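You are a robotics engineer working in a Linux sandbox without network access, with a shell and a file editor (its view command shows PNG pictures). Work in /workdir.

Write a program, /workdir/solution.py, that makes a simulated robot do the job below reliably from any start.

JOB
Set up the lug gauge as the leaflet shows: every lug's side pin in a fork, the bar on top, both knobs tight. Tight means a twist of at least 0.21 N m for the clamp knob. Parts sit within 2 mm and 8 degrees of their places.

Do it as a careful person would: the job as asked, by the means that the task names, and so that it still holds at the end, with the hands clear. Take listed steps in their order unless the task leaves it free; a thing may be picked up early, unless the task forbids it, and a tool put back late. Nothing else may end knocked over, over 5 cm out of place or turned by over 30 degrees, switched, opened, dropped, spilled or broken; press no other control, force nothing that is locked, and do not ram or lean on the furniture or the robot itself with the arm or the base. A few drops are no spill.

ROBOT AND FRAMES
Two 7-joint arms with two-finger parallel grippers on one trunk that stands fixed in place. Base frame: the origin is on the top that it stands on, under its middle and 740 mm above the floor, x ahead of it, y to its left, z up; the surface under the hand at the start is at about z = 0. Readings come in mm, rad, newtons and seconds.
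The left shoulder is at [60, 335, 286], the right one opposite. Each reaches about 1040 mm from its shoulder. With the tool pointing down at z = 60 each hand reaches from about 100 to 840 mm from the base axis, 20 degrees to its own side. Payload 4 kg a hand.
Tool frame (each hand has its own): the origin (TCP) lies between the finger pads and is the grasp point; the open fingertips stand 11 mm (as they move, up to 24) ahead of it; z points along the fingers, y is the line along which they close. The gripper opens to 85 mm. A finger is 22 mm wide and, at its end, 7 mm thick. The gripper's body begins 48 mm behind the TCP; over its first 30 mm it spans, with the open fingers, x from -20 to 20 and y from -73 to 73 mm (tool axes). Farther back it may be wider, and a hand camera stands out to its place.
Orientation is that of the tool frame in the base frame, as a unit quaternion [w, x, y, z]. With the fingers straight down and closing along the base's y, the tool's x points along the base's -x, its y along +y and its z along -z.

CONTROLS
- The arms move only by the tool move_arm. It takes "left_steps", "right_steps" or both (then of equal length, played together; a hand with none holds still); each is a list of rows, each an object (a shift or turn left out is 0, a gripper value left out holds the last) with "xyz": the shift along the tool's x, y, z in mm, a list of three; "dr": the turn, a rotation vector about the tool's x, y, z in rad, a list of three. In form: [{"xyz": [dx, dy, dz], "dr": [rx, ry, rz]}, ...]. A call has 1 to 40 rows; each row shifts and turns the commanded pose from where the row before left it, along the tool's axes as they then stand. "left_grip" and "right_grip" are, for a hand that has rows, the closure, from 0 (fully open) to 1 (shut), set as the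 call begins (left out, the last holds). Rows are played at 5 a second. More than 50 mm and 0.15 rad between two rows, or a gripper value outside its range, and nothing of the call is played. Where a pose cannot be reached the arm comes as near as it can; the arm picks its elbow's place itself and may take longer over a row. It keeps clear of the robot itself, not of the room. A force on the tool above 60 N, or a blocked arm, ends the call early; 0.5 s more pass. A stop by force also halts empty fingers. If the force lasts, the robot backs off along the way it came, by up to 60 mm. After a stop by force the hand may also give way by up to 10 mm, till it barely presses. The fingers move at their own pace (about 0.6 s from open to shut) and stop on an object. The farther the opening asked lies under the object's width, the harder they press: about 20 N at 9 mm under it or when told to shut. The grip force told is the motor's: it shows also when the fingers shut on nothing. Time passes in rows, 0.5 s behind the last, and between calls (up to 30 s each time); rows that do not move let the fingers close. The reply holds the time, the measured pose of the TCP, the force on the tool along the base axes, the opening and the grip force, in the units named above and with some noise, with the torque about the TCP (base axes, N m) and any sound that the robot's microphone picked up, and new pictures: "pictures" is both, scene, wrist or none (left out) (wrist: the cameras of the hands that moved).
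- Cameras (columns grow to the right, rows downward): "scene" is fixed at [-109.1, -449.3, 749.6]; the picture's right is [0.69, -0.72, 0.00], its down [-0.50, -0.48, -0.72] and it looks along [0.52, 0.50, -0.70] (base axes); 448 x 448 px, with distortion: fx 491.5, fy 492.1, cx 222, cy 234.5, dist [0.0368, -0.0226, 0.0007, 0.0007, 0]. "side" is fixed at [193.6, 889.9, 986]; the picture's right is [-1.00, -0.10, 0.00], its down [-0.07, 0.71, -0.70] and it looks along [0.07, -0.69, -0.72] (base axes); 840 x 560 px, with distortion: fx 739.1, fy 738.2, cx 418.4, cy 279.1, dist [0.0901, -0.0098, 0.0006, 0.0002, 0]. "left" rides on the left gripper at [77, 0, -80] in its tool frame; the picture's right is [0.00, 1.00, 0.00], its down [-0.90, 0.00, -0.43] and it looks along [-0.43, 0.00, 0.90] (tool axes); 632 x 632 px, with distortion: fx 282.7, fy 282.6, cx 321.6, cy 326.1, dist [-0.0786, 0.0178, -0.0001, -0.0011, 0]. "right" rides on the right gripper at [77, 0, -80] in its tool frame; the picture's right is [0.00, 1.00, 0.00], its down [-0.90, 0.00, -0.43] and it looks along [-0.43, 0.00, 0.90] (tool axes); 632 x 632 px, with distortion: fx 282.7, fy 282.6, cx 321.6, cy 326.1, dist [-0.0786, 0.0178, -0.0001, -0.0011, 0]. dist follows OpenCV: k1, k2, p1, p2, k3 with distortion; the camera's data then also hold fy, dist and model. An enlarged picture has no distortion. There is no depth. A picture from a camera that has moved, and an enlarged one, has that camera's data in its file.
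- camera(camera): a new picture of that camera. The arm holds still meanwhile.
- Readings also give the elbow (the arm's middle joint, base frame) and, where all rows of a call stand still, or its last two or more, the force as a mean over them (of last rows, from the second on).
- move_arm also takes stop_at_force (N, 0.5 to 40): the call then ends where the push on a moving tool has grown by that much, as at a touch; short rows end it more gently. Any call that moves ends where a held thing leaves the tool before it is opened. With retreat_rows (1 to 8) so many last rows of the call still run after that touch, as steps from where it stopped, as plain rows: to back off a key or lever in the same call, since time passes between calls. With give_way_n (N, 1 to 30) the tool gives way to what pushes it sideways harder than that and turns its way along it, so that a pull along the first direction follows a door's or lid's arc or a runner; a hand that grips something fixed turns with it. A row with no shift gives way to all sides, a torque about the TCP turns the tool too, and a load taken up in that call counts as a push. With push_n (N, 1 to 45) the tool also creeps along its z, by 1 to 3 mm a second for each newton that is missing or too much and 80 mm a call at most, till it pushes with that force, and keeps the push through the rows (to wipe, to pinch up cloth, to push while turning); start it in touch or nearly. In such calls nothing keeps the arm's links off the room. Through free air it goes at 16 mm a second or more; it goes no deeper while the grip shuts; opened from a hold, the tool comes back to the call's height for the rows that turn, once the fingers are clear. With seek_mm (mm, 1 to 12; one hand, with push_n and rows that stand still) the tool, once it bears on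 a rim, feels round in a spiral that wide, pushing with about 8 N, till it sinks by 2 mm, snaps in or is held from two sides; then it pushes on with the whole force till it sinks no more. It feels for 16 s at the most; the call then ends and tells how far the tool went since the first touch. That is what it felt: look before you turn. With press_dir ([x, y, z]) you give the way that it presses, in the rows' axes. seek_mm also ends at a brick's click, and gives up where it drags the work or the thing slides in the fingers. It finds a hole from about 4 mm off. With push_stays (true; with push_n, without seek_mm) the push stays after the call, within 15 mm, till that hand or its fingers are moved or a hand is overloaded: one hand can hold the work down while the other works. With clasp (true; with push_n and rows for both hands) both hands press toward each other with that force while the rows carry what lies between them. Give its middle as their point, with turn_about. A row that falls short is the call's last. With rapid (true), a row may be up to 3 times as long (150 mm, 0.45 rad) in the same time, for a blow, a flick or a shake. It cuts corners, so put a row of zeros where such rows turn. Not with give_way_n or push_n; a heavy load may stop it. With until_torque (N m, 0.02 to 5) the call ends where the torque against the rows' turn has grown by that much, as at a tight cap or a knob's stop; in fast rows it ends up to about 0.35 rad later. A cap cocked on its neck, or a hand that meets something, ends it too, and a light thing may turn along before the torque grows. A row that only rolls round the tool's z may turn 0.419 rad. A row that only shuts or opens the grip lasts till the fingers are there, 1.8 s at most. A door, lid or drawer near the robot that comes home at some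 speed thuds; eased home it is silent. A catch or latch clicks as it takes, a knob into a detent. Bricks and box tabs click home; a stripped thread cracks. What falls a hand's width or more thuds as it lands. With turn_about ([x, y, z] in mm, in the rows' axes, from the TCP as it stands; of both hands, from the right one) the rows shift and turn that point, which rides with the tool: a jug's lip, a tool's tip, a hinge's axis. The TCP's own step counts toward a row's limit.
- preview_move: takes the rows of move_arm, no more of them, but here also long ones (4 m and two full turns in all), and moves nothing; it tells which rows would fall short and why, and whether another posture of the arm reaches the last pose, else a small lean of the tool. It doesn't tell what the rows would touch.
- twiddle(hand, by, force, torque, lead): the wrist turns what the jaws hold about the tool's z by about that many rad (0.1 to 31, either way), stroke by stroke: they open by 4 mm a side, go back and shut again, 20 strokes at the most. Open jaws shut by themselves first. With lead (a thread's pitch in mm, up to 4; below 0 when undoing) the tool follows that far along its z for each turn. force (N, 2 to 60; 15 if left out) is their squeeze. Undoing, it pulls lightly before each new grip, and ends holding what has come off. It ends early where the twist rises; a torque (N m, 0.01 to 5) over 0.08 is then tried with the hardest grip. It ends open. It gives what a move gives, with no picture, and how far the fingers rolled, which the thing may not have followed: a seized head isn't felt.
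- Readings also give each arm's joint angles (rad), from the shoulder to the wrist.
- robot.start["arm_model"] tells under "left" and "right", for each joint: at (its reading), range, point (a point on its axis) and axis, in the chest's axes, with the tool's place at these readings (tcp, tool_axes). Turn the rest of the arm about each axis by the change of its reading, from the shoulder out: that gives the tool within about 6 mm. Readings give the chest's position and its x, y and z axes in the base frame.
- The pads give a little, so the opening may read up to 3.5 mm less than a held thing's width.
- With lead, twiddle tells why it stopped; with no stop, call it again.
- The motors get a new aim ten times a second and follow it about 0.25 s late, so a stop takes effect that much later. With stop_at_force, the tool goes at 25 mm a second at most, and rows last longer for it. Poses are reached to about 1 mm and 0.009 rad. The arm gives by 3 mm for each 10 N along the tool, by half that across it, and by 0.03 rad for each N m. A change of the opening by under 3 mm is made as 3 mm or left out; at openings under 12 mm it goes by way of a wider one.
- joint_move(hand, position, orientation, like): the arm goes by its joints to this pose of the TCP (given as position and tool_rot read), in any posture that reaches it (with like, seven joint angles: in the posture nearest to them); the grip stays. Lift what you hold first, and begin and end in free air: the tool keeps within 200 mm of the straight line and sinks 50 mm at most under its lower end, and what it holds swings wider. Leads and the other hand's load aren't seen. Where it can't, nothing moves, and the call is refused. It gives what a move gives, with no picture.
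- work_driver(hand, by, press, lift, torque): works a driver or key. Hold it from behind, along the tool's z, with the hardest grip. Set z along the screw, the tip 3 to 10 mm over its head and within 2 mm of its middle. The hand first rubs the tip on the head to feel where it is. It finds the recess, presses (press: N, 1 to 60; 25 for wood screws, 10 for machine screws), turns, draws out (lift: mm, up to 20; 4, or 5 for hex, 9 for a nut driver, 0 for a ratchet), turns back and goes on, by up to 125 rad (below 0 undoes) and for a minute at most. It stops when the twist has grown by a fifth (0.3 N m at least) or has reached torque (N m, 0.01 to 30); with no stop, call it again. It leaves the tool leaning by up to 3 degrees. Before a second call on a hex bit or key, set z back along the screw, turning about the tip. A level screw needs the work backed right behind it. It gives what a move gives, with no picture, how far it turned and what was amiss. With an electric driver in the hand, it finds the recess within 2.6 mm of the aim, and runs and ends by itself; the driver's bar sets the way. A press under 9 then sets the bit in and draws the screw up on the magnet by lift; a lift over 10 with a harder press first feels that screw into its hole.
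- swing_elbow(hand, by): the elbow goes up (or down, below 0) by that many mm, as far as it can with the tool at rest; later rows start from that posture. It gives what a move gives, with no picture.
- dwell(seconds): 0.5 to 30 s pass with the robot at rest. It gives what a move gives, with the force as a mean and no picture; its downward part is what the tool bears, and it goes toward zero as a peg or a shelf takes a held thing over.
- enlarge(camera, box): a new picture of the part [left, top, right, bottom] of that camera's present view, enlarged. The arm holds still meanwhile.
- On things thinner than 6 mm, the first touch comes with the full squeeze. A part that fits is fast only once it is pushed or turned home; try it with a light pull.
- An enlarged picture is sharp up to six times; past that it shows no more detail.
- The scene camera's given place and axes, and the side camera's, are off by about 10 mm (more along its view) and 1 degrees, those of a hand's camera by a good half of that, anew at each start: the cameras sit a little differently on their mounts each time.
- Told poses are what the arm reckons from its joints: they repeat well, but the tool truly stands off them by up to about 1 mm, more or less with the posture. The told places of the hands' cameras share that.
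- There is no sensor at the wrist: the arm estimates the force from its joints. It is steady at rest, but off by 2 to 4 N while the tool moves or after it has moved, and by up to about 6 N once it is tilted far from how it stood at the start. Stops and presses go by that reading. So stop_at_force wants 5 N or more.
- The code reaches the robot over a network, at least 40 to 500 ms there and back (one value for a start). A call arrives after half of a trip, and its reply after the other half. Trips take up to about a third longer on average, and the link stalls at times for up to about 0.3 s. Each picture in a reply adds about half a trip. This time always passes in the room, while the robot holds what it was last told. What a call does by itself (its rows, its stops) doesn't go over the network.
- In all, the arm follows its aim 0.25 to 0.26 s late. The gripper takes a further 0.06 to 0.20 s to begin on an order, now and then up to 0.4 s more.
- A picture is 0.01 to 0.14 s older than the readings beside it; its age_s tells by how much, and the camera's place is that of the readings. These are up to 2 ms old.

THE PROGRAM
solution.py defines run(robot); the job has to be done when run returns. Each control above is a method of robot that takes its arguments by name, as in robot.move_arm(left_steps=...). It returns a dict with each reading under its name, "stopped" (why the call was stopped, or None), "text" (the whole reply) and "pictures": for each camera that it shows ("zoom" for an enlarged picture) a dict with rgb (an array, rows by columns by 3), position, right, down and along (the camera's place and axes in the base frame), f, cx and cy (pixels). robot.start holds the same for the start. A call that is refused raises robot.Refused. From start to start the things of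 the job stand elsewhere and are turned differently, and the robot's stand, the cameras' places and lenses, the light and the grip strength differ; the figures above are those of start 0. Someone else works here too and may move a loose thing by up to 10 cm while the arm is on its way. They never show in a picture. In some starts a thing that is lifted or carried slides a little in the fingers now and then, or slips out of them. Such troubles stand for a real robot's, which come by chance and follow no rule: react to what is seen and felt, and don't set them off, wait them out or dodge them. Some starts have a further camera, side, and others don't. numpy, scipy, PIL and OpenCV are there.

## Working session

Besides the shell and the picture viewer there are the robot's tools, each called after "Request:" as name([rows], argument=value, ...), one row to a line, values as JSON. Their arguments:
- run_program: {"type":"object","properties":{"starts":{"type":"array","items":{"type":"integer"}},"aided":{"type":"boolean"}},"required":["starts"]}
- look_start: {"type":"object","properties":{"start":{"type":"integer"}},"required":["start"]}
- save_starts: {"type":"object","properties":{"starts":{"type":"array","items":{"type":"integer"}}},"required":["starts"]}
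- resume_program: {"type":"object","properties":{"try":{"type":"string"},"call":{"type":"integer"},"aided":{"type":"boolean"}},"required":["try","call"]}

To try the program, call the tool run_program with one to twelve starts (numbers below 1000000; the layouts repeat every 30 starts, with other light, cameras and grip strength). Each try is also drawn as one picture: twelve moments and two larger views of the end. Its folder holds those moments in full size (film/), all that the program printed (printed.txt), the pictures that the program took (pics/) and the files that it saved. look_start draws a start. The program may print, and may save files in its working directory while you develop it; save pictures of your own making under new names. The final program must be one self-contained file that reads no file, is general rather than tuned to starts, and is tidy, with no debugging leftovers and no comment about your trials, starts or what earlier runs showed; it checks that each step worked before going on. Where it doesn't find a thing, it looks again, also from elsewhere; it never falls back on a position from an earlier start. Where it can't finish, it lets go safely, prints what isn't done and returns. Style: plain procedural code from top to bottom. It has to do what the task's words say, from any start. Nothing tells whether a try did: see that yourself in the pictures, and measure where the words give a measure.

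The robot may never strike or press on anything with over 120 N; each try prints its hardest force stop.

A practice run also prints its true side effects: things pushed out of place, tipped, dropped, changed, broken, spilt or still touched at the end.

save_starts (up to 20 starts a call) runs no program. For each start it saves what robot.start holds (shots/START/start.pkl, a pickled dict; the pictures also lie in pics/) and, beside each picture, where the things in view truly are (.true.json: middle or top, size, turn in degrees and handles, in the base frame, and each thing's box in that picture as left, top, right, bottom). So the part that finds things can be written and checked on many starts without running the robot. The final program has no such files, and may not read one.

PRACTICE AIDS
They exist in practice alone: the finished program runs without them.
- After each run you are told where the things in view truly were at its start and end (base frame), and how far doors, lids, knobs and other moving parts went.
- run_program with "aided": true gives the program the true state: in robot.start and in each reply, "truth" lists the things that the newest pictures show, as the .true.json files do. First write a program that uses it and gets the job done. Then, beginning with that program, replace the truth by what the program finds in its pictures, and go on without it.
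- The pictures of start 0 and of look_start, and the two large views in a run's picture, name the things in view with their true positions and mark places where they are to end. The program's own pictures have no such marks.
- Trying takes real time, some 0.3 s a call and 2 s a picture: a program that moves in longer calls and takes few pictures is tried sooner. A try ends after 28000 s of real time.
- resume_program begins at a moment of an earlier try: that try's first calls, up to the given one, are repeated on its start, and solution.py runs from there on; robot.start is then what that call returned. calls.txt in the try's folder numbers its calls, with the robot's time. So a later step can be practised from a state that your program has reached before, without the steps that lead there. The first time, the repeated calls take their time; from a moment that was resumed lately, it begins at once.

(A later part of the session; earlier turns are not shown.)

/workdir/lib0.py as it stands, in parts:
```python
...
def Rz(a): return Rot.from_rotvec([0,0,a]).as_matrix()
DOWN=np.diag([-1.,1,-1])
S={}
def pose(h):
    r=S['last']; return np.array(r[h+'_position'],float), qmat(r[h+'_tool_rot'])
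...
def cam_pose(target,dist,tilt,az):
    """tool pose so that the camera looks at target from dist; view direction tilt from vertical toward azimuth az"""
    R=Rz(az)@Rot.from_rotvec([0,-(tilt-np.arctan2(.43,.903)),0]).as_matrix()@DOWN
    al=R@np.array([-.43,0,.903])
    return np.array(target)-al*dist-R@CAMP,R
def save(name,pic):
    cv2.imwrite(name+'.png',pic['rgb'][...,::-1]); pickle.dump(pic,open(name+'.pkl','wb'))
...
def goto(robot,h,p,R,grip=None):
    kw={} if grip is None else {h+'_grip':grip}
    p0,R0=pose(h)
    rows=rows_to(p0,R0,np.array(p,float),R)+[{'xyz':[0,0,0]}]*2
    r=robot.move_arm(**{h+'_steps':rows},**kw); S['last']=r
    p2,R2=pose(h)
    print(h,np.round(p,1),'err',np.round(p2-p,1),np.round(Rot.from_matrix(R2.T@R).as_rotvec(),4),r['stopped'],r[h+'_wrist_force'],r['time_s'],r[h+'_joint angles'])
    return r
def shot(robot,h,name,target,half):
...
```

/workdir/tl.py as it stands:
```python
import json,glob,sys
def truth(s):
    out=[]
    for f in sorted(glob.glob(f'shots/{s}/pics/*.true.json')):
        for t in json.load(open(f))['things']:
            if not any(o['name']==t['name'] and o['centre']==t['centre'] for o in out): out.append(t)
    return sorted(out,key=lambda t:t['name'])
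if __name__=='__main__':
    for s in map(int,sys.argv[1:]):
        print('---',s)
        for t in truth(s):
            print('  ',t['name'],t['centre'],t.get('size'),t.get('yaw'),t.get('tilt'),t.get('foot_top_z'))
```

```bash
cd /workdir; cat > mont.py <<'EOF'
import cv2,numpy as np,sys
def mont(files,out,cols=3,size=632):
    ims=[]
    for f in files:
        im=cv2.imread(f) if isinstance(f,str) else f
        im=cv2.resize(im,(size,size),interpolation=cv2.INTER_AREA)
        if isinstance(f,str): cv2.putText(im,f.split('/')[-1][:-4],(5,20),0,0.6,(0,255,255),1)
        ims.append(im)
    while len(ims)%cols: ims.append(ims[0]*0)
    cv2.imwrite(out,np.vstack([np.hstack(ims[i:i+cols]) for i in range(0,len(ims),cols)]))
if __name__=='__main__':
    mont(sys.argv[4:],sys.argv[1],int(sys.argv[2]),int(sys.argv[3]))
EOF
cd runs/005_start0; head -32 printed.txt | cut -c1-200; python3 ../../mont.py ../../pics/a.png 3 632 white[0-5].png;  python3 ../../mont.py ../../pics/b.png 3 632 gold[0-5].png
```

```text
left [350 420 330] err [-0.2  0.5  0. ] [-0.002  0.     0.002] None [0.6, 1.3, 0.6] 3.6 [-1.609, 0.349, -1.677, 1.765, 0.349, 1.424, 3.011]
right [ 244.1 -143.    69.6] err [-0.3  0.6  0.2] [0.002  0.0032 0.0004] None [0.6, -1.3, 3.3] 6.2 [-0.105, 0.819, -1.002, 2.152, 0.562, 0.838, 1.881]
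right [ 225.9 -143.    77.3] err [ 0.4 -0.1  0.6] [-0.002  -0.0079 -0.002 ] None [0.0, -1.4, 0.7] 8.2 [0.178, 0.503, -0.852, 2.412, 0.773, 0.527, 1.47]
right [ 192.1 -143.    92.6] err [17.5  0.9 -7.7] [-0.0023 -0.1749 -0.0016] None [0.6, -0.6, -0.3] 10.2 [0.271, 0.534, -1.091, 2.525, 1.187, 0.686, 0.778]
right [ 209.4 -163.6   92.6] err [-0.2 21.2 -7.5] [-0.3464 -0.1455 -1.3396] None [-1.8, -1.7, 0.1] 11.7 [0.171, 0.724, -1.351, 2.529, 1.262, 0.929, 0.648]
right [ 225.7 -150.3   94.1] err [-15.2   8.8  -8.5] [-0.5286 -0.0328 -2.4823] None [-0.5, -1.1, 0.5] 12.9 [0.141, 0.871, -1.501, 2.532, 1.288, 1.108, 0.637]
right [ 300 -200  200] err [0.1 0.7 0.3] [-0.004  0.     0.006] None [0.2, -1.5, 1.2] 15.1 [-0.476, 1.018, -1.955, 2.15, 0.908, 1.552, 1.37]
right [ 209.4 -122.4   92.6] err [0.2 0.9 0.3] [ 0.0015 -0.0014 -0.001 ] None [-0.3, -1.8, -1.0] 18.4 [0.436, 0.775, -1.087, 2.161, 0.836, 1.159, -0.337]
right [ 229.  -129.6   92.6] err [ 0.6 -0.5  0.1] [-0.0014  0.003  -0.0017] None [-0.3, -2.3, -1.4] 21.4 [0.19, 0.723, -0.92, 2.073, 0.518, 1.009, -0.74]
right [ 300 -200  200] err [-0.1 -0.1  0.4] [0.002 0.002 0.   ] None [1.1, -3.3, -0.6] 26.3 [-0.487, 1.012, -1.955, 2.155, 0.908, 1.541, 1.37]
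right [ 354.4 -225.    54.6] err [-0.5 -0.5 -0.7] [-0.0059 -0.0008 -0.0011] None [-0.4, -2.4, -1.3] 28.1 [-0.487, 1.445, -1.593, 1.927, 1.093, 1.6, 1.7]
right [ 341.3 -225.    63.8] err [0.2 0.1 0.8] [0.008  0.0001 0.    ] None [0.1, -4.1, -0.2] 30.0 [-0.497, 1.3, -1.649, 2.274, 1.307, 1.447, 1.368]
right [ 311.7 -225.    82. ] err [ 9.2  0.5 -5.4] [-0.0063 -0.1024 -0.001 ] None [-1.6, -0.6, 0.5] 31.8 [-0.379, 0.988, -1.513, 2.529, 1.475, 1.197, 0.991]
right [ 320.2 -235.1   82. ] err [ 2.5 11.  -4.5] [-0.3831 -0.0906 -1.2807] None [0.2, -2.4, 0.9] 32.9 [-0.405, 0.967, -1.499, 2.531, 1.484, 1.152, 1.079]
right [ 326.4 -227.5   82.6] err [-3.3  2.3 -1.1] [-0.195  -0.0032 -0.7839] None [-0.6, -2.6, 1.8] 37.2 [-0.44, 1.866, -2.304, 2.33, 1.276, 2.049, 3.063]
right [ 300 -200  200] err [-0.5 -0.3  0.4] [-0.002  0.006 -0.002] None [-1.9, -1.0, 0.8] 41.3 [-0.482, 1.012, -1.955, 2.157, 0.909, 1.545, 1.363]
right [ 320.2 -214.9   82. ] err [-0.7  1.  -0.4] [-0.0028  0.0026  0.0013] None [-1.3, -2.0, 0.3] 44.6 [-0.037, 0.862, -1.175, 2.203, 1.063, 1.241, -0.086]
right [ 329.9 -218.4   82. ] err [ 1.  -0.  -0.6] [-0.0047 -0.003   0.0046] None [-0.4, -1.9, 1.2] 47.5 [-0.185, 0.845, -1.009, 1.993, 0.73, 1.159, -0.541]
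right [ 300 -200  200] err [ 0.  -0.2  1.1] [ 0.002  0.    -0.004] None [-1.6, -2.2, 0.0] 52.4 [-0.464, 1.054, -1.988, 2.154, 0.92, 1.59, 1.328]
right [ 461.  -274.    55.6] err [-0.6 -0.2 -1.1] [-0.0036 -0.0047 -0.0027] None [-0.4, -2.9, -1.2] 54.6 [-0.52, 1.436, -1.538, 1.578, 1.122, 1.717, 2.066]
right [ 446.2 -274.    64.3] err [ 0.3 -0.3  0.9] [0.004  0.0061 0.    ] None [-0.9, -2.0, -2.0] 56.5 [-0.637, 1.333, -1.599, 1.993, 1.339, 1.496, 1.791]
right [ 415.2 -274.    81.5] err [-0.2  0.6  0.2] [ 0.0026 -0.0015  0.0036] None [1.6, -0.7, 1.0] 58.5 [-0.651, 1.223, -1.632, 2.41, 1.628, 1.419, 1.344]
right [ 426.6 -287.6   81.5] err [ 0.  -0.6 -0.3] [-0.0007 -0.003  -0.002 ] None [1.4, -1.8, 2.0] 64.9 [-0.188, 0.517, -0.023, 2.142, 2.506, -0.574, 2.115]
right [ 300 -200  200] err [0.1 0.6 0.3] [-0.004  0.006 -0.002] None [-0.1, -1.5, -0.2] 68.8 [1.592, 0.086, 1.182, 2.208, 3.047, -0.899, -0.353]
right [ 426.6 -260.4   81.5] err [-0.9  0.7 -2. ] [-0.0076 -0.0037  0.0034] None [-2.2, -3.0, -0.3] 72.0 [1.213, 0.895, 1.211, 2.054, 2.45, -0.813, -1.054]
right [ 300 -200  200] err [-0.3  0.3  0.1] [0.004 0.006 0.006] None [-1.3, -0.6, 0.2] 75.5 [1.616, 0.084, 1.216, 2.211, 3.04, -0.897, -0.332]
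right [ 350 -420  330] err [-0.8 -0.8  0.4] [-0.002  0.    -0.002] None [-1.0, 0.0, 0.3] 78.7 [1.604, 0.096, 2.063, 1.82, 3.058, -1.367, 0.476]
left [300 200 200] err [-0.3  0.5 -1.2] [ 0.004  0.002 -0.002] None [0.5, 0.7, 0.6] 81.1 [-0.62, 0.281, -1.319, 2.157, 0.344, 0.942, 2.246]
left [169.2 101.   75.5] err [ 0.6 -0.4  0.2] [-0.002  -0.0008 -0.0004] None [-1.0, 1.7, 0.7] 83.2 [0.138, 0.731, -0.956, 2.244, 0.445, 0.682, 1.747]
left [134.1  73.4  95.7] err [-0.3 -0.1  0.3] [-0.0043 -0.0012  0.0015] None [1.2, 0.7, 0.0] 86.7 [1.187, 0.518, -0.309, 2.094, 0.309, 0.906, 0.026]
left [157.3  90.4  97.8] err [0.5 0.8 0. ] [-0.0002  0.0037 -0.005 ] None [-0.7, 1.5, 0.9] 89.7 [0.939, 0.421, -0.115, 2.21, -0.12, 0.742, -0.422]
left [300 200 200] err [-1.   0.2 -0.1] [0.002 0.    0.002] None [0.7, 0.0, -0.5] 94.8 [-0.124, 0.101, -0.663, 2.164, 0.082, 0.901, 2.552]
```

View /workdir/pics/a.png

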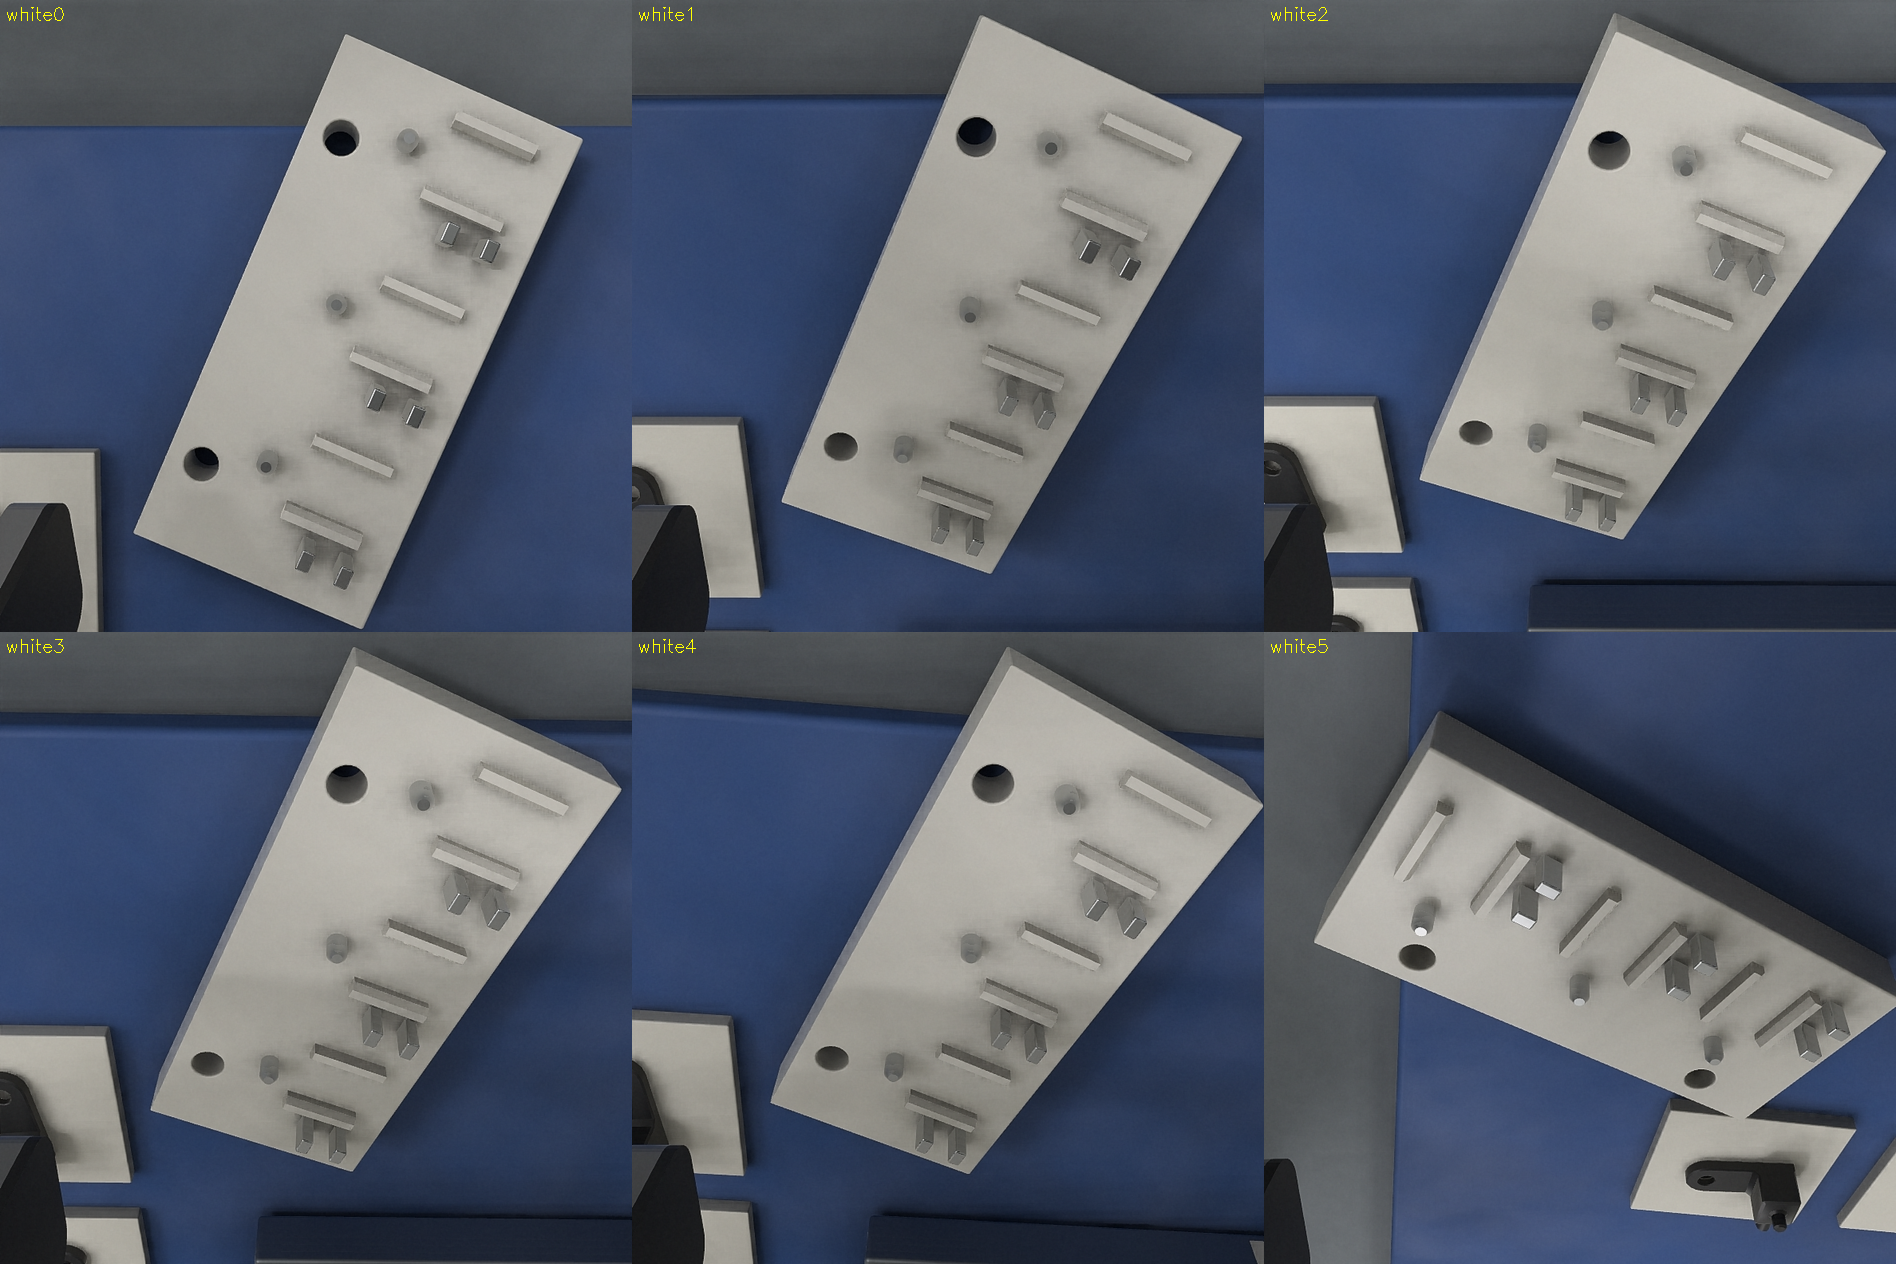

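View /workdir/pics/b.png

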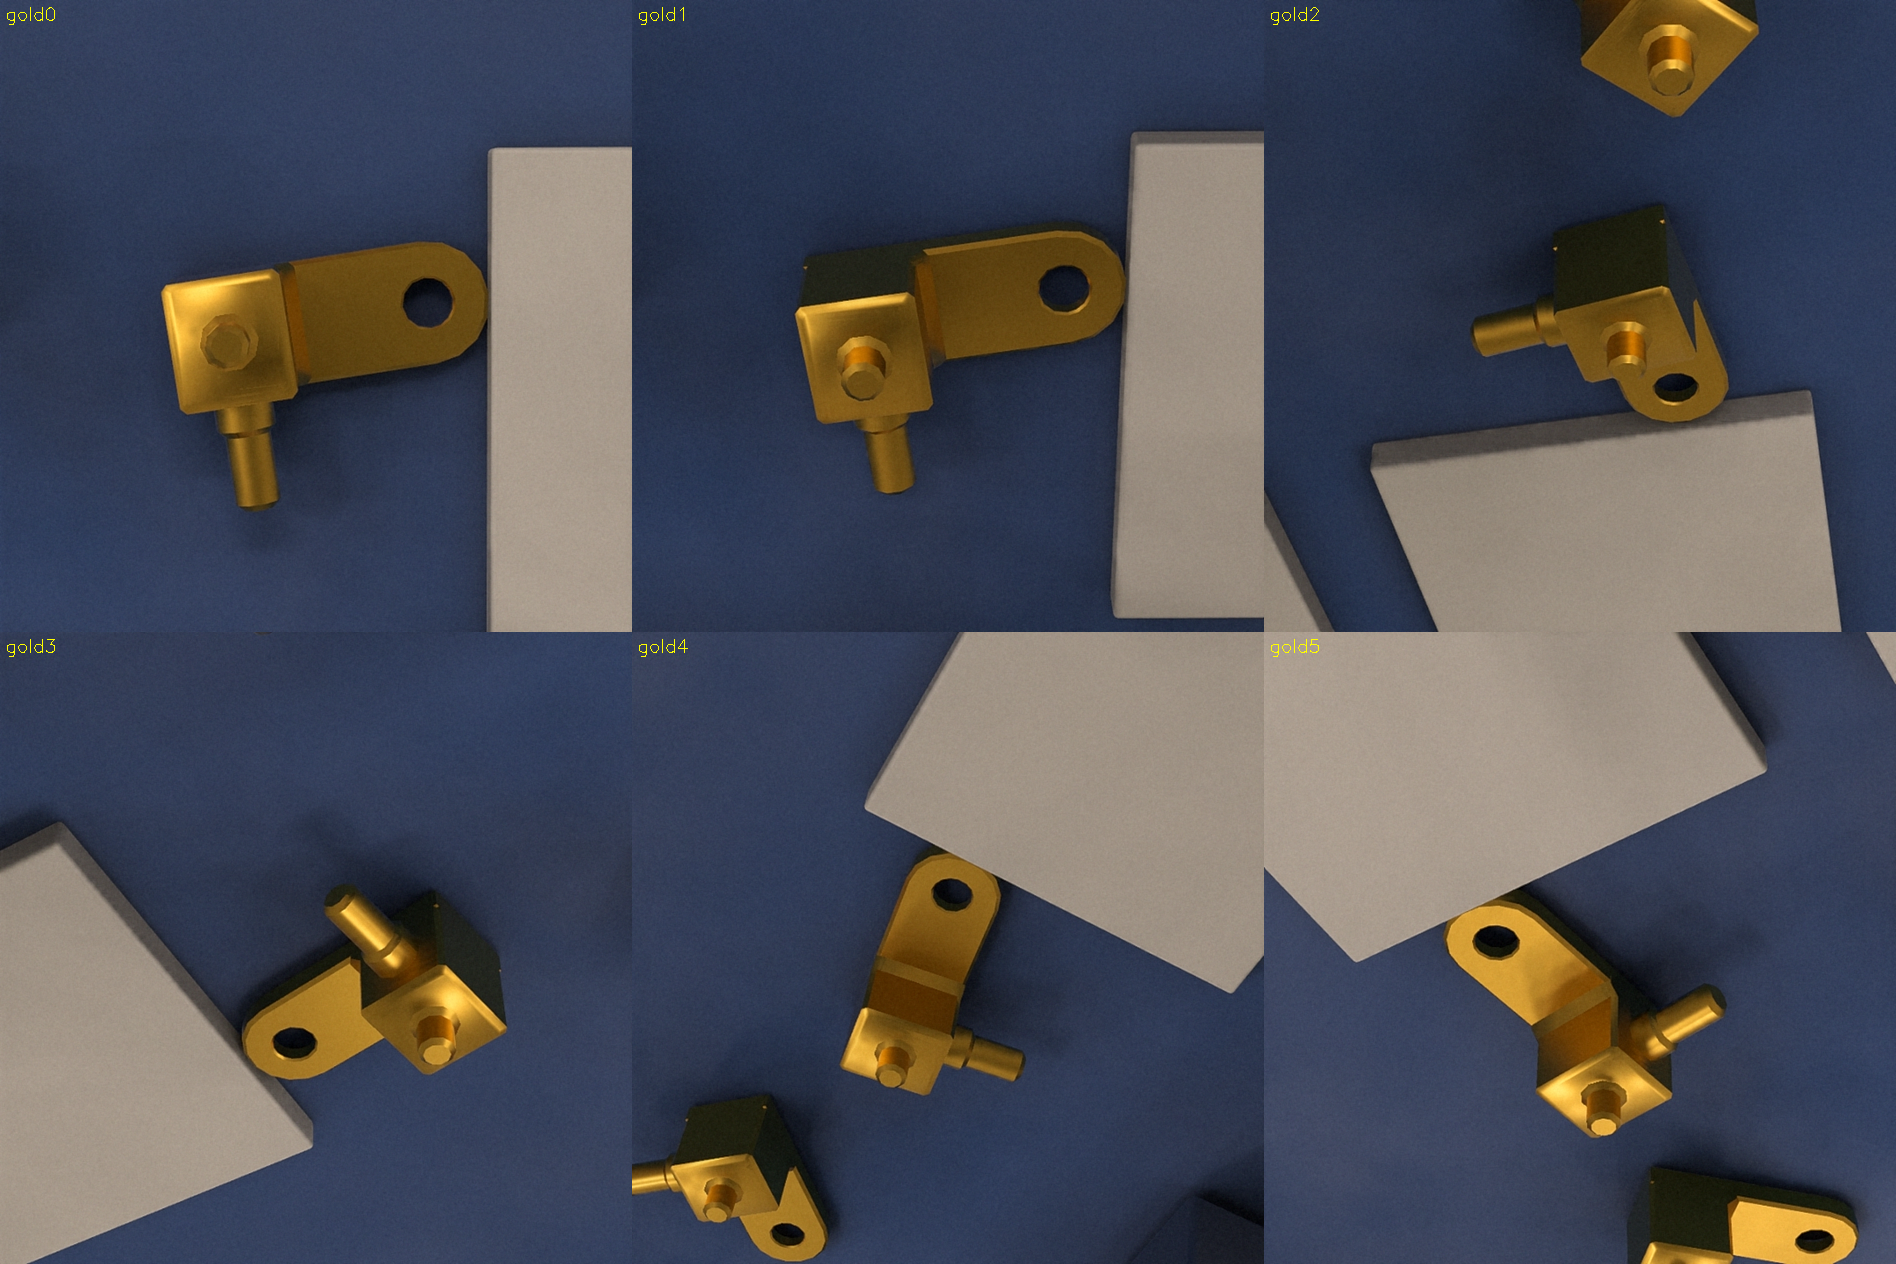

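```bash
cd /workdir/runs/005_start0; python3 ../../mont.py ../../pics/a.png 4 480 red[0-3].png black[0156].png stud[0-3].png
```

```text
(no output)
```

View /workdir/pics/a.png

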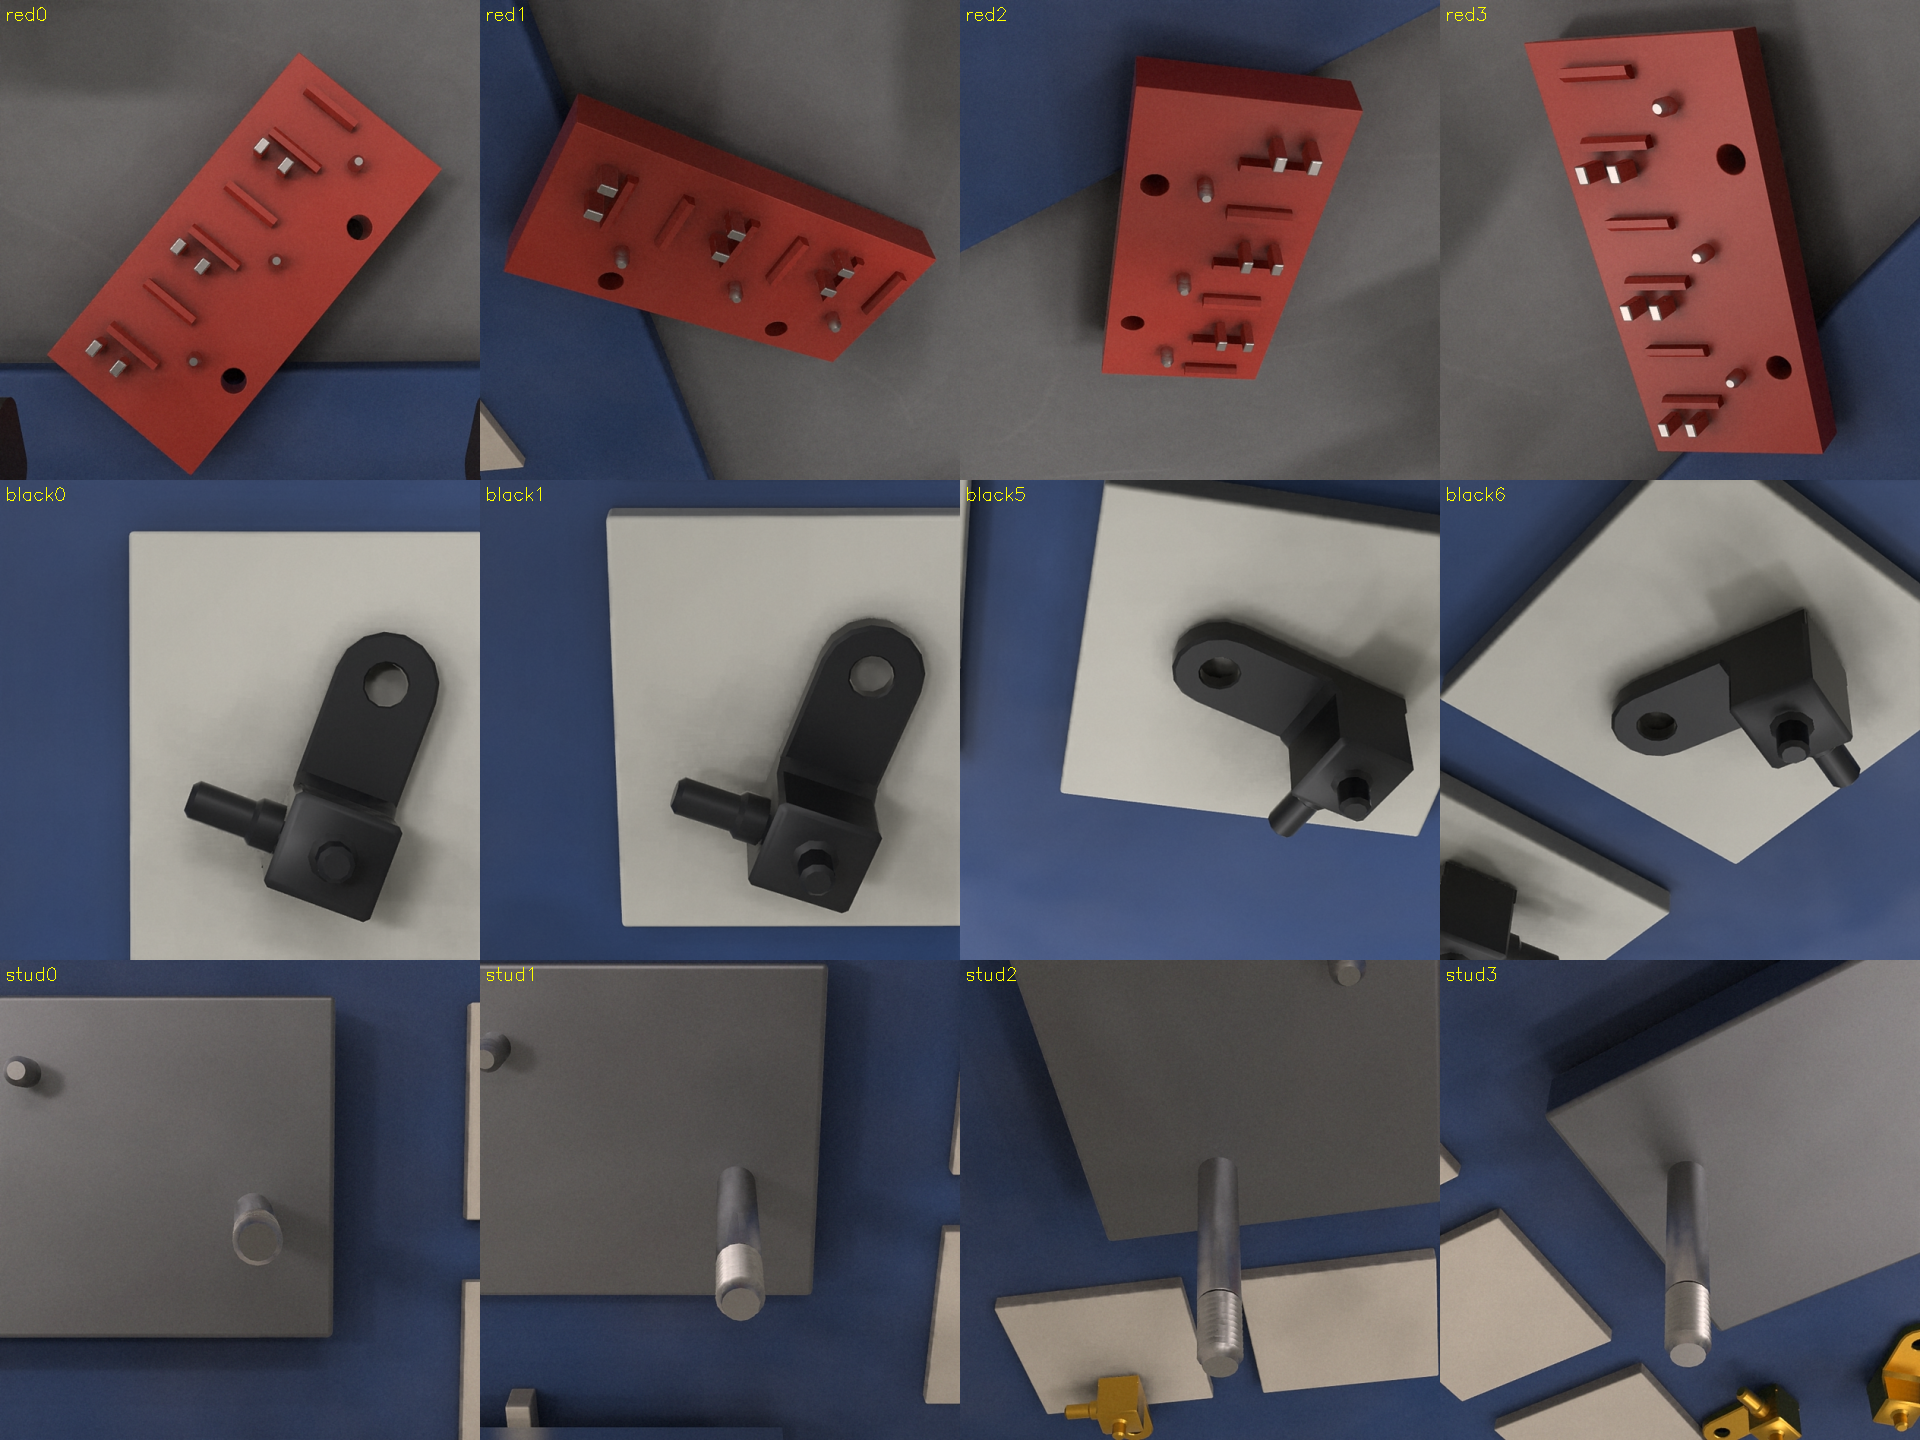

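```bash
cd /workdir; python3 tl.py 29 21 12 22; python3 mont.py pics/a.png 3 632 shots/29/pics/000_{left,right}.png shots/21/pics/000_{left,right}.png shots/12/pics/000_right.png shots/22/pics/000_left.png
```

```text
--- 29
   clamp knob [354.0, 292.0, 18.0] [30.0, 30.0, 15.0] 54.0 0 [10.0, 25.0]
   clamp knob [381.0, -242.0, 18.0] [30.0, 30.0, 15.0] 167.0 0 [10.0, 25.0]
   gauge bar [427.0, 38.0, 23.0] [280.0, 18.0, 10.0] -90.0 0 [18.0, 28.0]
   gauge base [313.0, 23.0, 42.0] [290.0, 72.0, 64.0] 87.0 0 [10.0, 74.0]
   gauge kit board [315.0, 38.0, 9.0] [660.0, 280.0, 18.0] -90.0 0 [0.0, 18.0]
   gauge leaflet [577.0, 52.0, 133.0] [420.0, 193.0, 265.0] -91.0 0 [0.0, 265.0]
   nest block [167.0, 208.0, 18.0] [104.0, 49.0, 20.0] 116.0 11 [0.0, 37.0]
   nest block [232.0, -36.0, 20.0] [104.0, 49.0, 20.0] -90.0 0 [10.0, 30.0]
   plated lug [431.0, 212.0, 18.0] [27.0, 21.0, 16.0] 100.0 0 [10.0, 26.0]
   plated lug [350.0, 227.0, 22.0] [27.0, 21.0, 16.0] 137.0 0 [14.0, 30.0]
   plated lug [274.0, 205.0, 20.0] [27.0, 21.0, 16.0] 116.0 10 [10.0, 31.0]
   plated lug [353.0, -172.0, 22.0] [27.0, 21.0, 16.0] -160.0 0 [14.0, 30.0]
   plated lug [435.0, -145.0, 18.0] [27.0, 21.0, 16.0] 98.0 0 [10.0, 26.0]
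   plated lug [271.0, -178.0, 22.0] [27.0, 21.0, 16.0] -53.0 0 [14.0, 30.0]
--- 21
   clamp knob [250.0, 309.0, 18.0] [30.0, 30.0, 15.0] 66.0 0 [10.0, 25.0]
   clamp knob [350.0, -294.0, 18.0] [30.0, 30.0, 15.0] 92.0 0 [10.0, 25.0]
   gauge bar [422.0, 30.0, 23.0] [280.0, 18.0, 10.0] -90.0 0 [18.0, 28.0]
   gauge base [335.0, 30.0, 42.0] [290.0, 72.0, 64.0] -90.0 0 [10.0, 74.0]
   gauge kit board [310.0, 30.0, 9.0] [660.0, 280.0, 18.0] -90.0 0 [0.0, 18.0]
   gauge leaflet [570.0, 30.0, 133.0] [420.0, 193.0, 265.0] -90.0 0 [0.0, 265.0]
   nest block [167.0, 149.0, 19.0] [104.0, 49.0, 20.0] -99.0 18 [0.0, 38.0]
   nest block [171.0, -150.0, 20.0] [104.0, 49.0, 20.0] 109.0 0 [10.0, 30.0]
   plated lug [246.0, 186.0, 18.0] [27.0, 21.0, 16.0] -119.0 0 [10.0, 26.0]
   plated lug [322.0, 235.0, 22.0] [27.0, 21.0, 16.0] -160.0 0 [14.0, 30.0]
   plated lug [434.0, 237.0, 18.0] [27.0, 21.0, 16.0] -166.0 0 [10.0, 26.0]
   plated lug [425.0, -155.0, 20.0] [27.0, 21.0, 16.0] 83.0 90 [10.0, 31.0]
   plated lug [257.0, 70.0, 18.0] [27.0, 21.0, 16.0] -82.0 0 [10.0, 26.0]
   plated lug [259.0, -113.0, 18.0] [27.0, 21.0, 16.0] 90.0 0 [10.0, 26.0]
   white tray [555.0, 580.0, 15.0] [230.0, 230.0, 30.0] -90.0 0 [0.0, 30.0]
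--- 12
   clamp knob [424.0, 331.0, 18.0] [30.0, 30.0, 15.0] 44.0 0 [10.0, 25.0]
   clamp knob [370.0, -309.0, 12.0] [30.0, 30.0, 15.0] -130.0 44 [-7.0, 32.0]
   gauge bar [422.0, 30.0, 23.0] [280.0, 18.0, 10.0] -90.0 0 [18.0, 28.0]
   gauge base [335.0, 30.0, 42.0] [290.0, 72.0, 64.0] -90.0 0 [10.0, 74.0]
   gauge kit board [310.0, 30.0, 9.0] [660.0, 280.0, 18.0] -90.0 0 [0.0, 18.0]
   gauge leaflet [570.0, 30.0, 133.0] [420.0, 193.0, 265.0] -90.0 0 [0.0, 265.0]
   nest block [200.0, 102.0, 20.0] [104.0, 49.0, 20.0] 151.0 0 [10.0, 30.0]
   nest block [157.0, -147.0, 17.0] [104.0, 49.0, 20.0] 89.0 16 [0.0, 33.0]
   plated lug [263.0, 6.0, 18.0] [27.0, 21.0, 16.0] 87.0 0 [10.0, 26.0]
   plated lug [322.0, 235.0, 22.0] [27.0, 21.0, 16.0] -160.0 0 [14.0, 30.0]
   plated lug [262.0, 235.0, 22.0] [27.0, 21.0, 16.0] 174.0 0 [14.0, 30.0]
   plated lug [422.0, -163.0, 18.0] [27.0, 21.0, 16.0] 119.0 0 [10.0, 26.0]
   plated lug [266.0, -181.0, 22.0] [27.0, 21.0, 16.0] 152.0 0 [14.0, 30.0]
   plated lug [261.0, -67.0, 18.0] [27.0, 21.0, 16.0] -161.0 0 [10.0, 26.0]
   white tray [555.0, 580.0, 15.0] [230.0, 230.0, 30.0] -90.0 0 [0.0, 30.0]
--- 22
   clamp knob [379.0, 307.0, 18.0] [30.0, 30.0, 15.0] 37.0 0 [10.0, 25.0]
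   clamp knob [212.0, -220.0, 18.0] [30.0, 30.0, 15.0] 38.0 0 [10.0, 25.0]
   gauge bar [372.0, 30.0, 23.0] [280.0, 18.0, 10.0] -90.0 0 [18.0, 28.0]
   gauge base [285.0, 30.0, 42.0] [290.0, 72.0, 64.0] -90.0 0 [10.0, 74.0]
   gauge kit board [260.0, 30.0, 9.0] [660.0, 280.0, 18.0] -90.0 0 [0.0, 18.0]
   gauge leaflet [522.0, 18.0, 133.0] [420.0, 193.0, 265.0] -88.0 0 [0.0, 265.0]
   nest block [93.0, 179.0, 15.0] [104.0, 49.0, 20.0] 80.0 10 [0.0, 31.0]
   nest block [125.0, -94.0, 20.0] [104.0, 49.0, 20.0] 94.0 0 [10.0, 30.0]
   plated lug [202.0, 185.0, 18.0] [27.0, 21.0, 16.0] 17.0 0 [10.0, 26.0]
   plated lug [386.0, 219.0, 18.0] [27.0, 21.0, 16.0] 47.0 0 [10.0, 26.0]
   plated lug [273.0, 205.0, 22.0] [27.0, 21.0, 16.0] -95.0 0 [14.0, 30.0]
   plated lug [382.0, -140.0, 18.0] [27.0, 21.0, 16.0] -88.0 0 [10.0, 26.0]
   plated lug [268.0, -145.0, 18.0] [27.0, 21.0, 16.0] -178.0 0 [10.0, 26.0]
   plated lug [207.0, -131.0, 18.0] [27.0, 21.0, 16.0] -142.0 0 [10.0, 26.0]
```

View /workdir/pics/a.png

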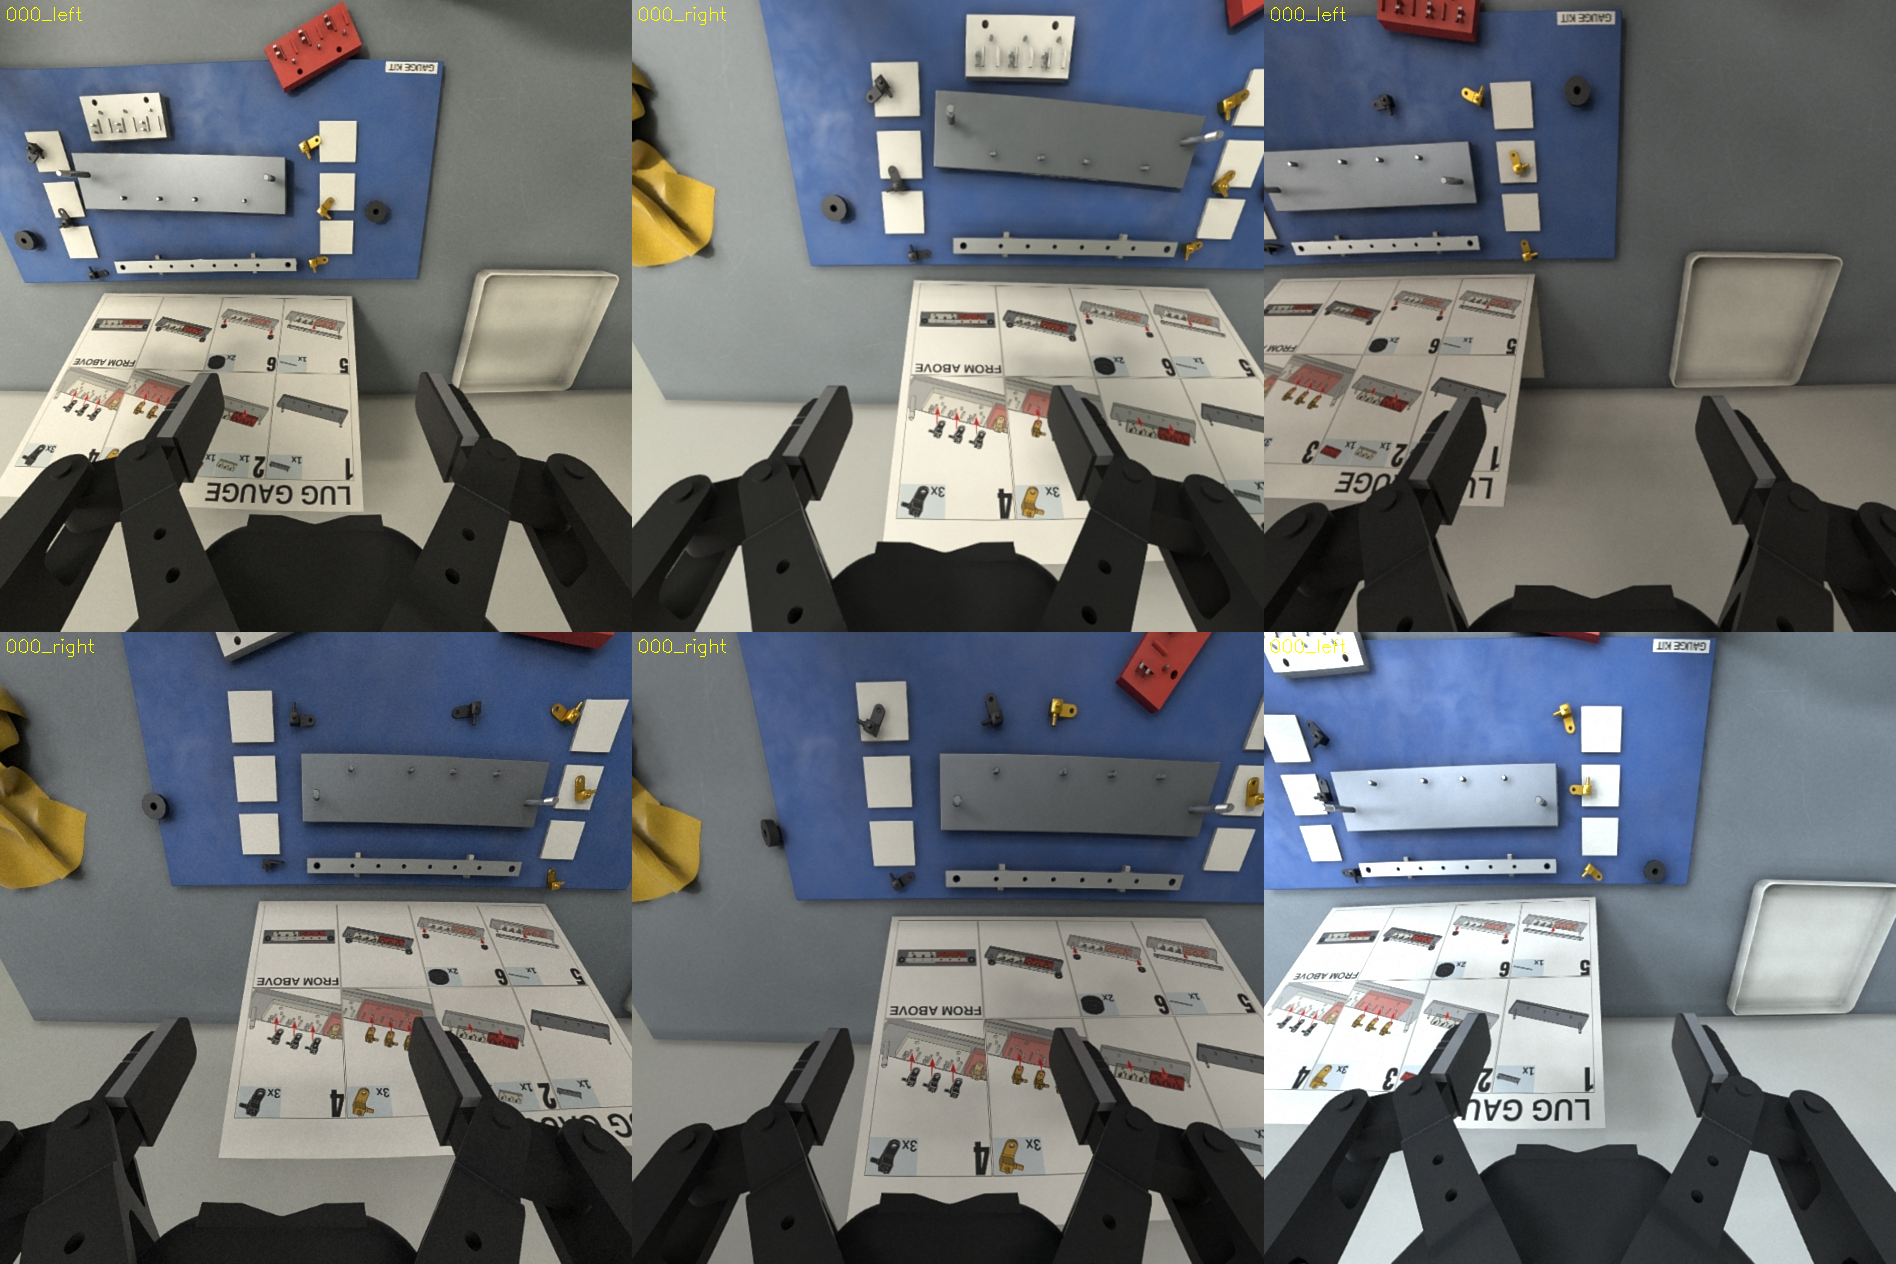

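```bash
cd /workdir; python3 -c "
import pickle,numpy as np
from lib0 import *
np.set_printoptions(precision=4,suppress=True,linewidth=200)
for s in (0,1,2,3,12,21,29):
    d=pickle.load(open(f'shots/{s}/start.pkl','rb'))
    for h in ('left','right'):
        c=d['pictures'][h]; R=np.array(d['arm_model'][h]['tool_axes']).T; R=np.array(d['chest axes']).T@R
        print(s,h,(R.T@(c['position']-d[h+'_position'])).round(1),R.T@c['right'],R.T@c['along'],c['f'],c['cx'],c['cy'],c['dist'][:2],c['rgb'].shape,d['arm_model'][h]['point'][1],d[h+'_position'])
"
cat > ex3.py <<'EOF'
def full(robot,h,name,box=None):
    r=robot.camera(camera=h) if box is None else robot.enlarge(camera=h,box=box)
    pic=r['pictures'][h if box is None else 'zoom']; pic['tp'],pic['tR']=pose(h); pic['hand']=h; pic['width']=S['last'][h+'_width']
    save(name,pic)
def run(robot):
    S['last']=robot.start
    for h,sg,o in (('left',1,'right'),('right',-1,'left')):
        goto(robot,o,[350,-sg*420,330],DOWN)
        k=0
        t=np.array([400,0,26.])
        for az,tilt,dist in ((0,10,230),(0,30,230),(45,25,230),(90,10,230),(90,40,230),(135,25,230),(180,10,230),(90,25,160),(90,25,330)):
            p,R=cam_pose(t,dist,np.radians(tilt),sg*np.radians(az))
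            goto(robot,h,p,R)
            full(robot,h,f'{h}_cal{k}',[60,40,572,552]); k+=1
        goto(robot,h,[330,sg*480,150],Rz(sg*0.5)@DOWN)
        for k,g in enumerate((0,0.2,0.4,0.6,0.7,0.8,0.87,1.0)):
            r=goto(robot,h,[330,sg*480,150],Rz(sg*0.5)@DOWN,g); S['last']=robot.dwell(seconds=1)
            print(g,S['last'][h+'_width'])
            full(robot,h,f'{h}_fin{k}',[130,300,462,632] if k<0 else ([150,290,490,630] if k<3 else [220,320,420,520]))
        if h=='left':
          for g in (1.0,0.87,0.7,0.4,0.0):
            goto(robot,h,[330,480,40],Rz(sg*0.5)@DOWN,g); robot.dwell(seconds=1)
            r=robot.move_arm(left_steps=[{'xyz':[0,0,1]}]*35,stop_at_force=5); print(r['stopped'],r['left_position'],r['left_wrist_force'],r['left_width'])
            r=robot.dwell(seconds=1); print(r['left_position'],r['left_wrist_force']); S['last']=r
            for i in range(3):
                r=robot.move_arm(left_steps=[{'xyz':[0,0,-1]},{},{}]); print(r['left_position'],r['left_wrist_force']); S['last']=r
            goto(robot,h,[330,480,60],Rz(sg*0.5)@DOWN)
        goto(robot,h,[330,sg*400,150],DOWN,0)
        if h=='right':
            for k,(az,tilt) in enumerate(((0,5),(0,30),(-90,55),(-150,50))):
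                t=[307,-270,18]
                p,R=cam_pose(t,160,np.radians(tilt),np.radians(az)); goto(robot,h,p,R); shot(robot,h,f'knob{k}',t,40)
EOF
cat lib0.py ex3.py > solution.py
```

```text
0 left [ 77.    0.3 -78.9] [-0.0001  1.     -0.0008] [-0.4295  0.0006  0.9031] 282.7 321.6 326.1 [-0.0786  0.0178] (632, 632, 3) [59.6, 335.4, 0.0] [432.3, 155.6, 330.4]
0 right [ 76.2   0.8 -81.3] [-0.0001  1.     -0.0008] [-0.4295  0.0007  0.9031] 282.7 321.6 326.1 [-0.0786  0.0178] (632, 632, 3) [57.1, -334.5, 0.0] [479.8, -255.5, 287.2]
1 left [ 76.9   0.2 -79.4] [0.0005 1.     0.0007] [-0.4296 -0.0004  0.903 ] 282.7 321.6 326.1 [-0.0786  0.0178] (632, 632, 3) [59.1, 335.3, 0.0] [418.1, 192.0, 274.6]
1 right [ 71.    0.9 -70.3] [0.0004 1.     0.0008] [-0.4295 -0.0004  0.903 ] 282.7 321.6 326.1 [-0.0786  0.0178] (632, 632, 3) [59.3, -335.3, 0.0] [431.2, -160.8, 319.5]
2 left [ 77.1   0.1 -78.9] [ 0.0003  1.     -0.0003] [-0.4304  0.0003  0.9026] 282.7 321.6 326.1 [-0.0786  0.0178] (632, 632, 3) [62.8, 334.6, 0.0] [444.4, 441.7, 287.5]
2 right [ 76.1   0.9 -81. ] [ 0.0004  1.     -0.0002] [-0.4304  0.0004  0.9027] 282.7 321.6 326.1 [-0.0786  0.0178] (632, 632, 3) [61.2, -335.2, 0.0] [453.4, -77.4, 319.0]
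3 left [ 77.    0.2 -79.1] [-0.0008  1.      0.0008] [-0.4301 -0.0011  0.9028] 282.7 321.6 326.1 [-0.0786  0.0178] (632, 632, 3) [60.2, 335.4, 0.0] [424.2, 177.2, 329.3]
3 right [ 76.3   0.9 -81.2] [-0.0008  1.      0.0009] [-0.4303 -0.0013  0.9026] 282.7 321.6 326.1 [-0.0786  0.0178] (632, 632, 3) [59.7, -335.4, 0.0] [434.7, -149.9, 334.8]
12 left [ 77.    0.2 -79.1] [-0.0002  1.     -0.0008] [-0.4299  0.0007  0.9029] 282.7 321.6 326.1 [-0.0786  0.0178] (632, 632, 3) [56.8, 334.3, 0.0] [504.2, 307.0, 301.2]
12 right [ 76.3   0.8 -81.1] [-0.0001  1.     -0.0003] [-0.4301  0.0003  0.9028] 282.7 321.6 326.1 [-0.0786  0.0178] (632, 632, 3) [60.9, -335.3, 0.0] [448.3, -102.4, 273.7]
21 left [ 76.8   0.2 -79. ] [-0.0012  1.      0.0008] [-0.4299 -0.0013  0.9029] 282.7 321.6 326.1 [-0.0786  0.0178] (632, 632, 3) [55.8, 333.4, 0.0] [438.4, 321.2, 347.9]
21 right [ 76.3   0.8 -80.9] [-0.0011  1.      0.001 ] [-0.4297 -0.0014  0.903 ] 282.7 321.6 326.1 [-0.0786  0.0178] (632, 632, 3) [61.4, -335.2, 0.0] [448.4, -102.1, 324.0]
29 left [ 76.8   0.3 -79. ] [0.0001 1.     0.0002] [-0.4313 -0.0002  0.9022] 282.7 321.6 326.1 [-0.0786  0.0178] (632, 632, 3) [60.1, 335.4, 0.0] [405.3, 216.9, 356.4]
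29 right [ 76.2   1.  -81.1] [0.0002 1.     0.0003] [-0.431  -0.0002  0.9024] 282.7 321.6 326.1 [-0.0786  0.0178] (632, 632, 3) [60.9, -335.3, 0.0] [448.2, -103.2, 292.2]
```

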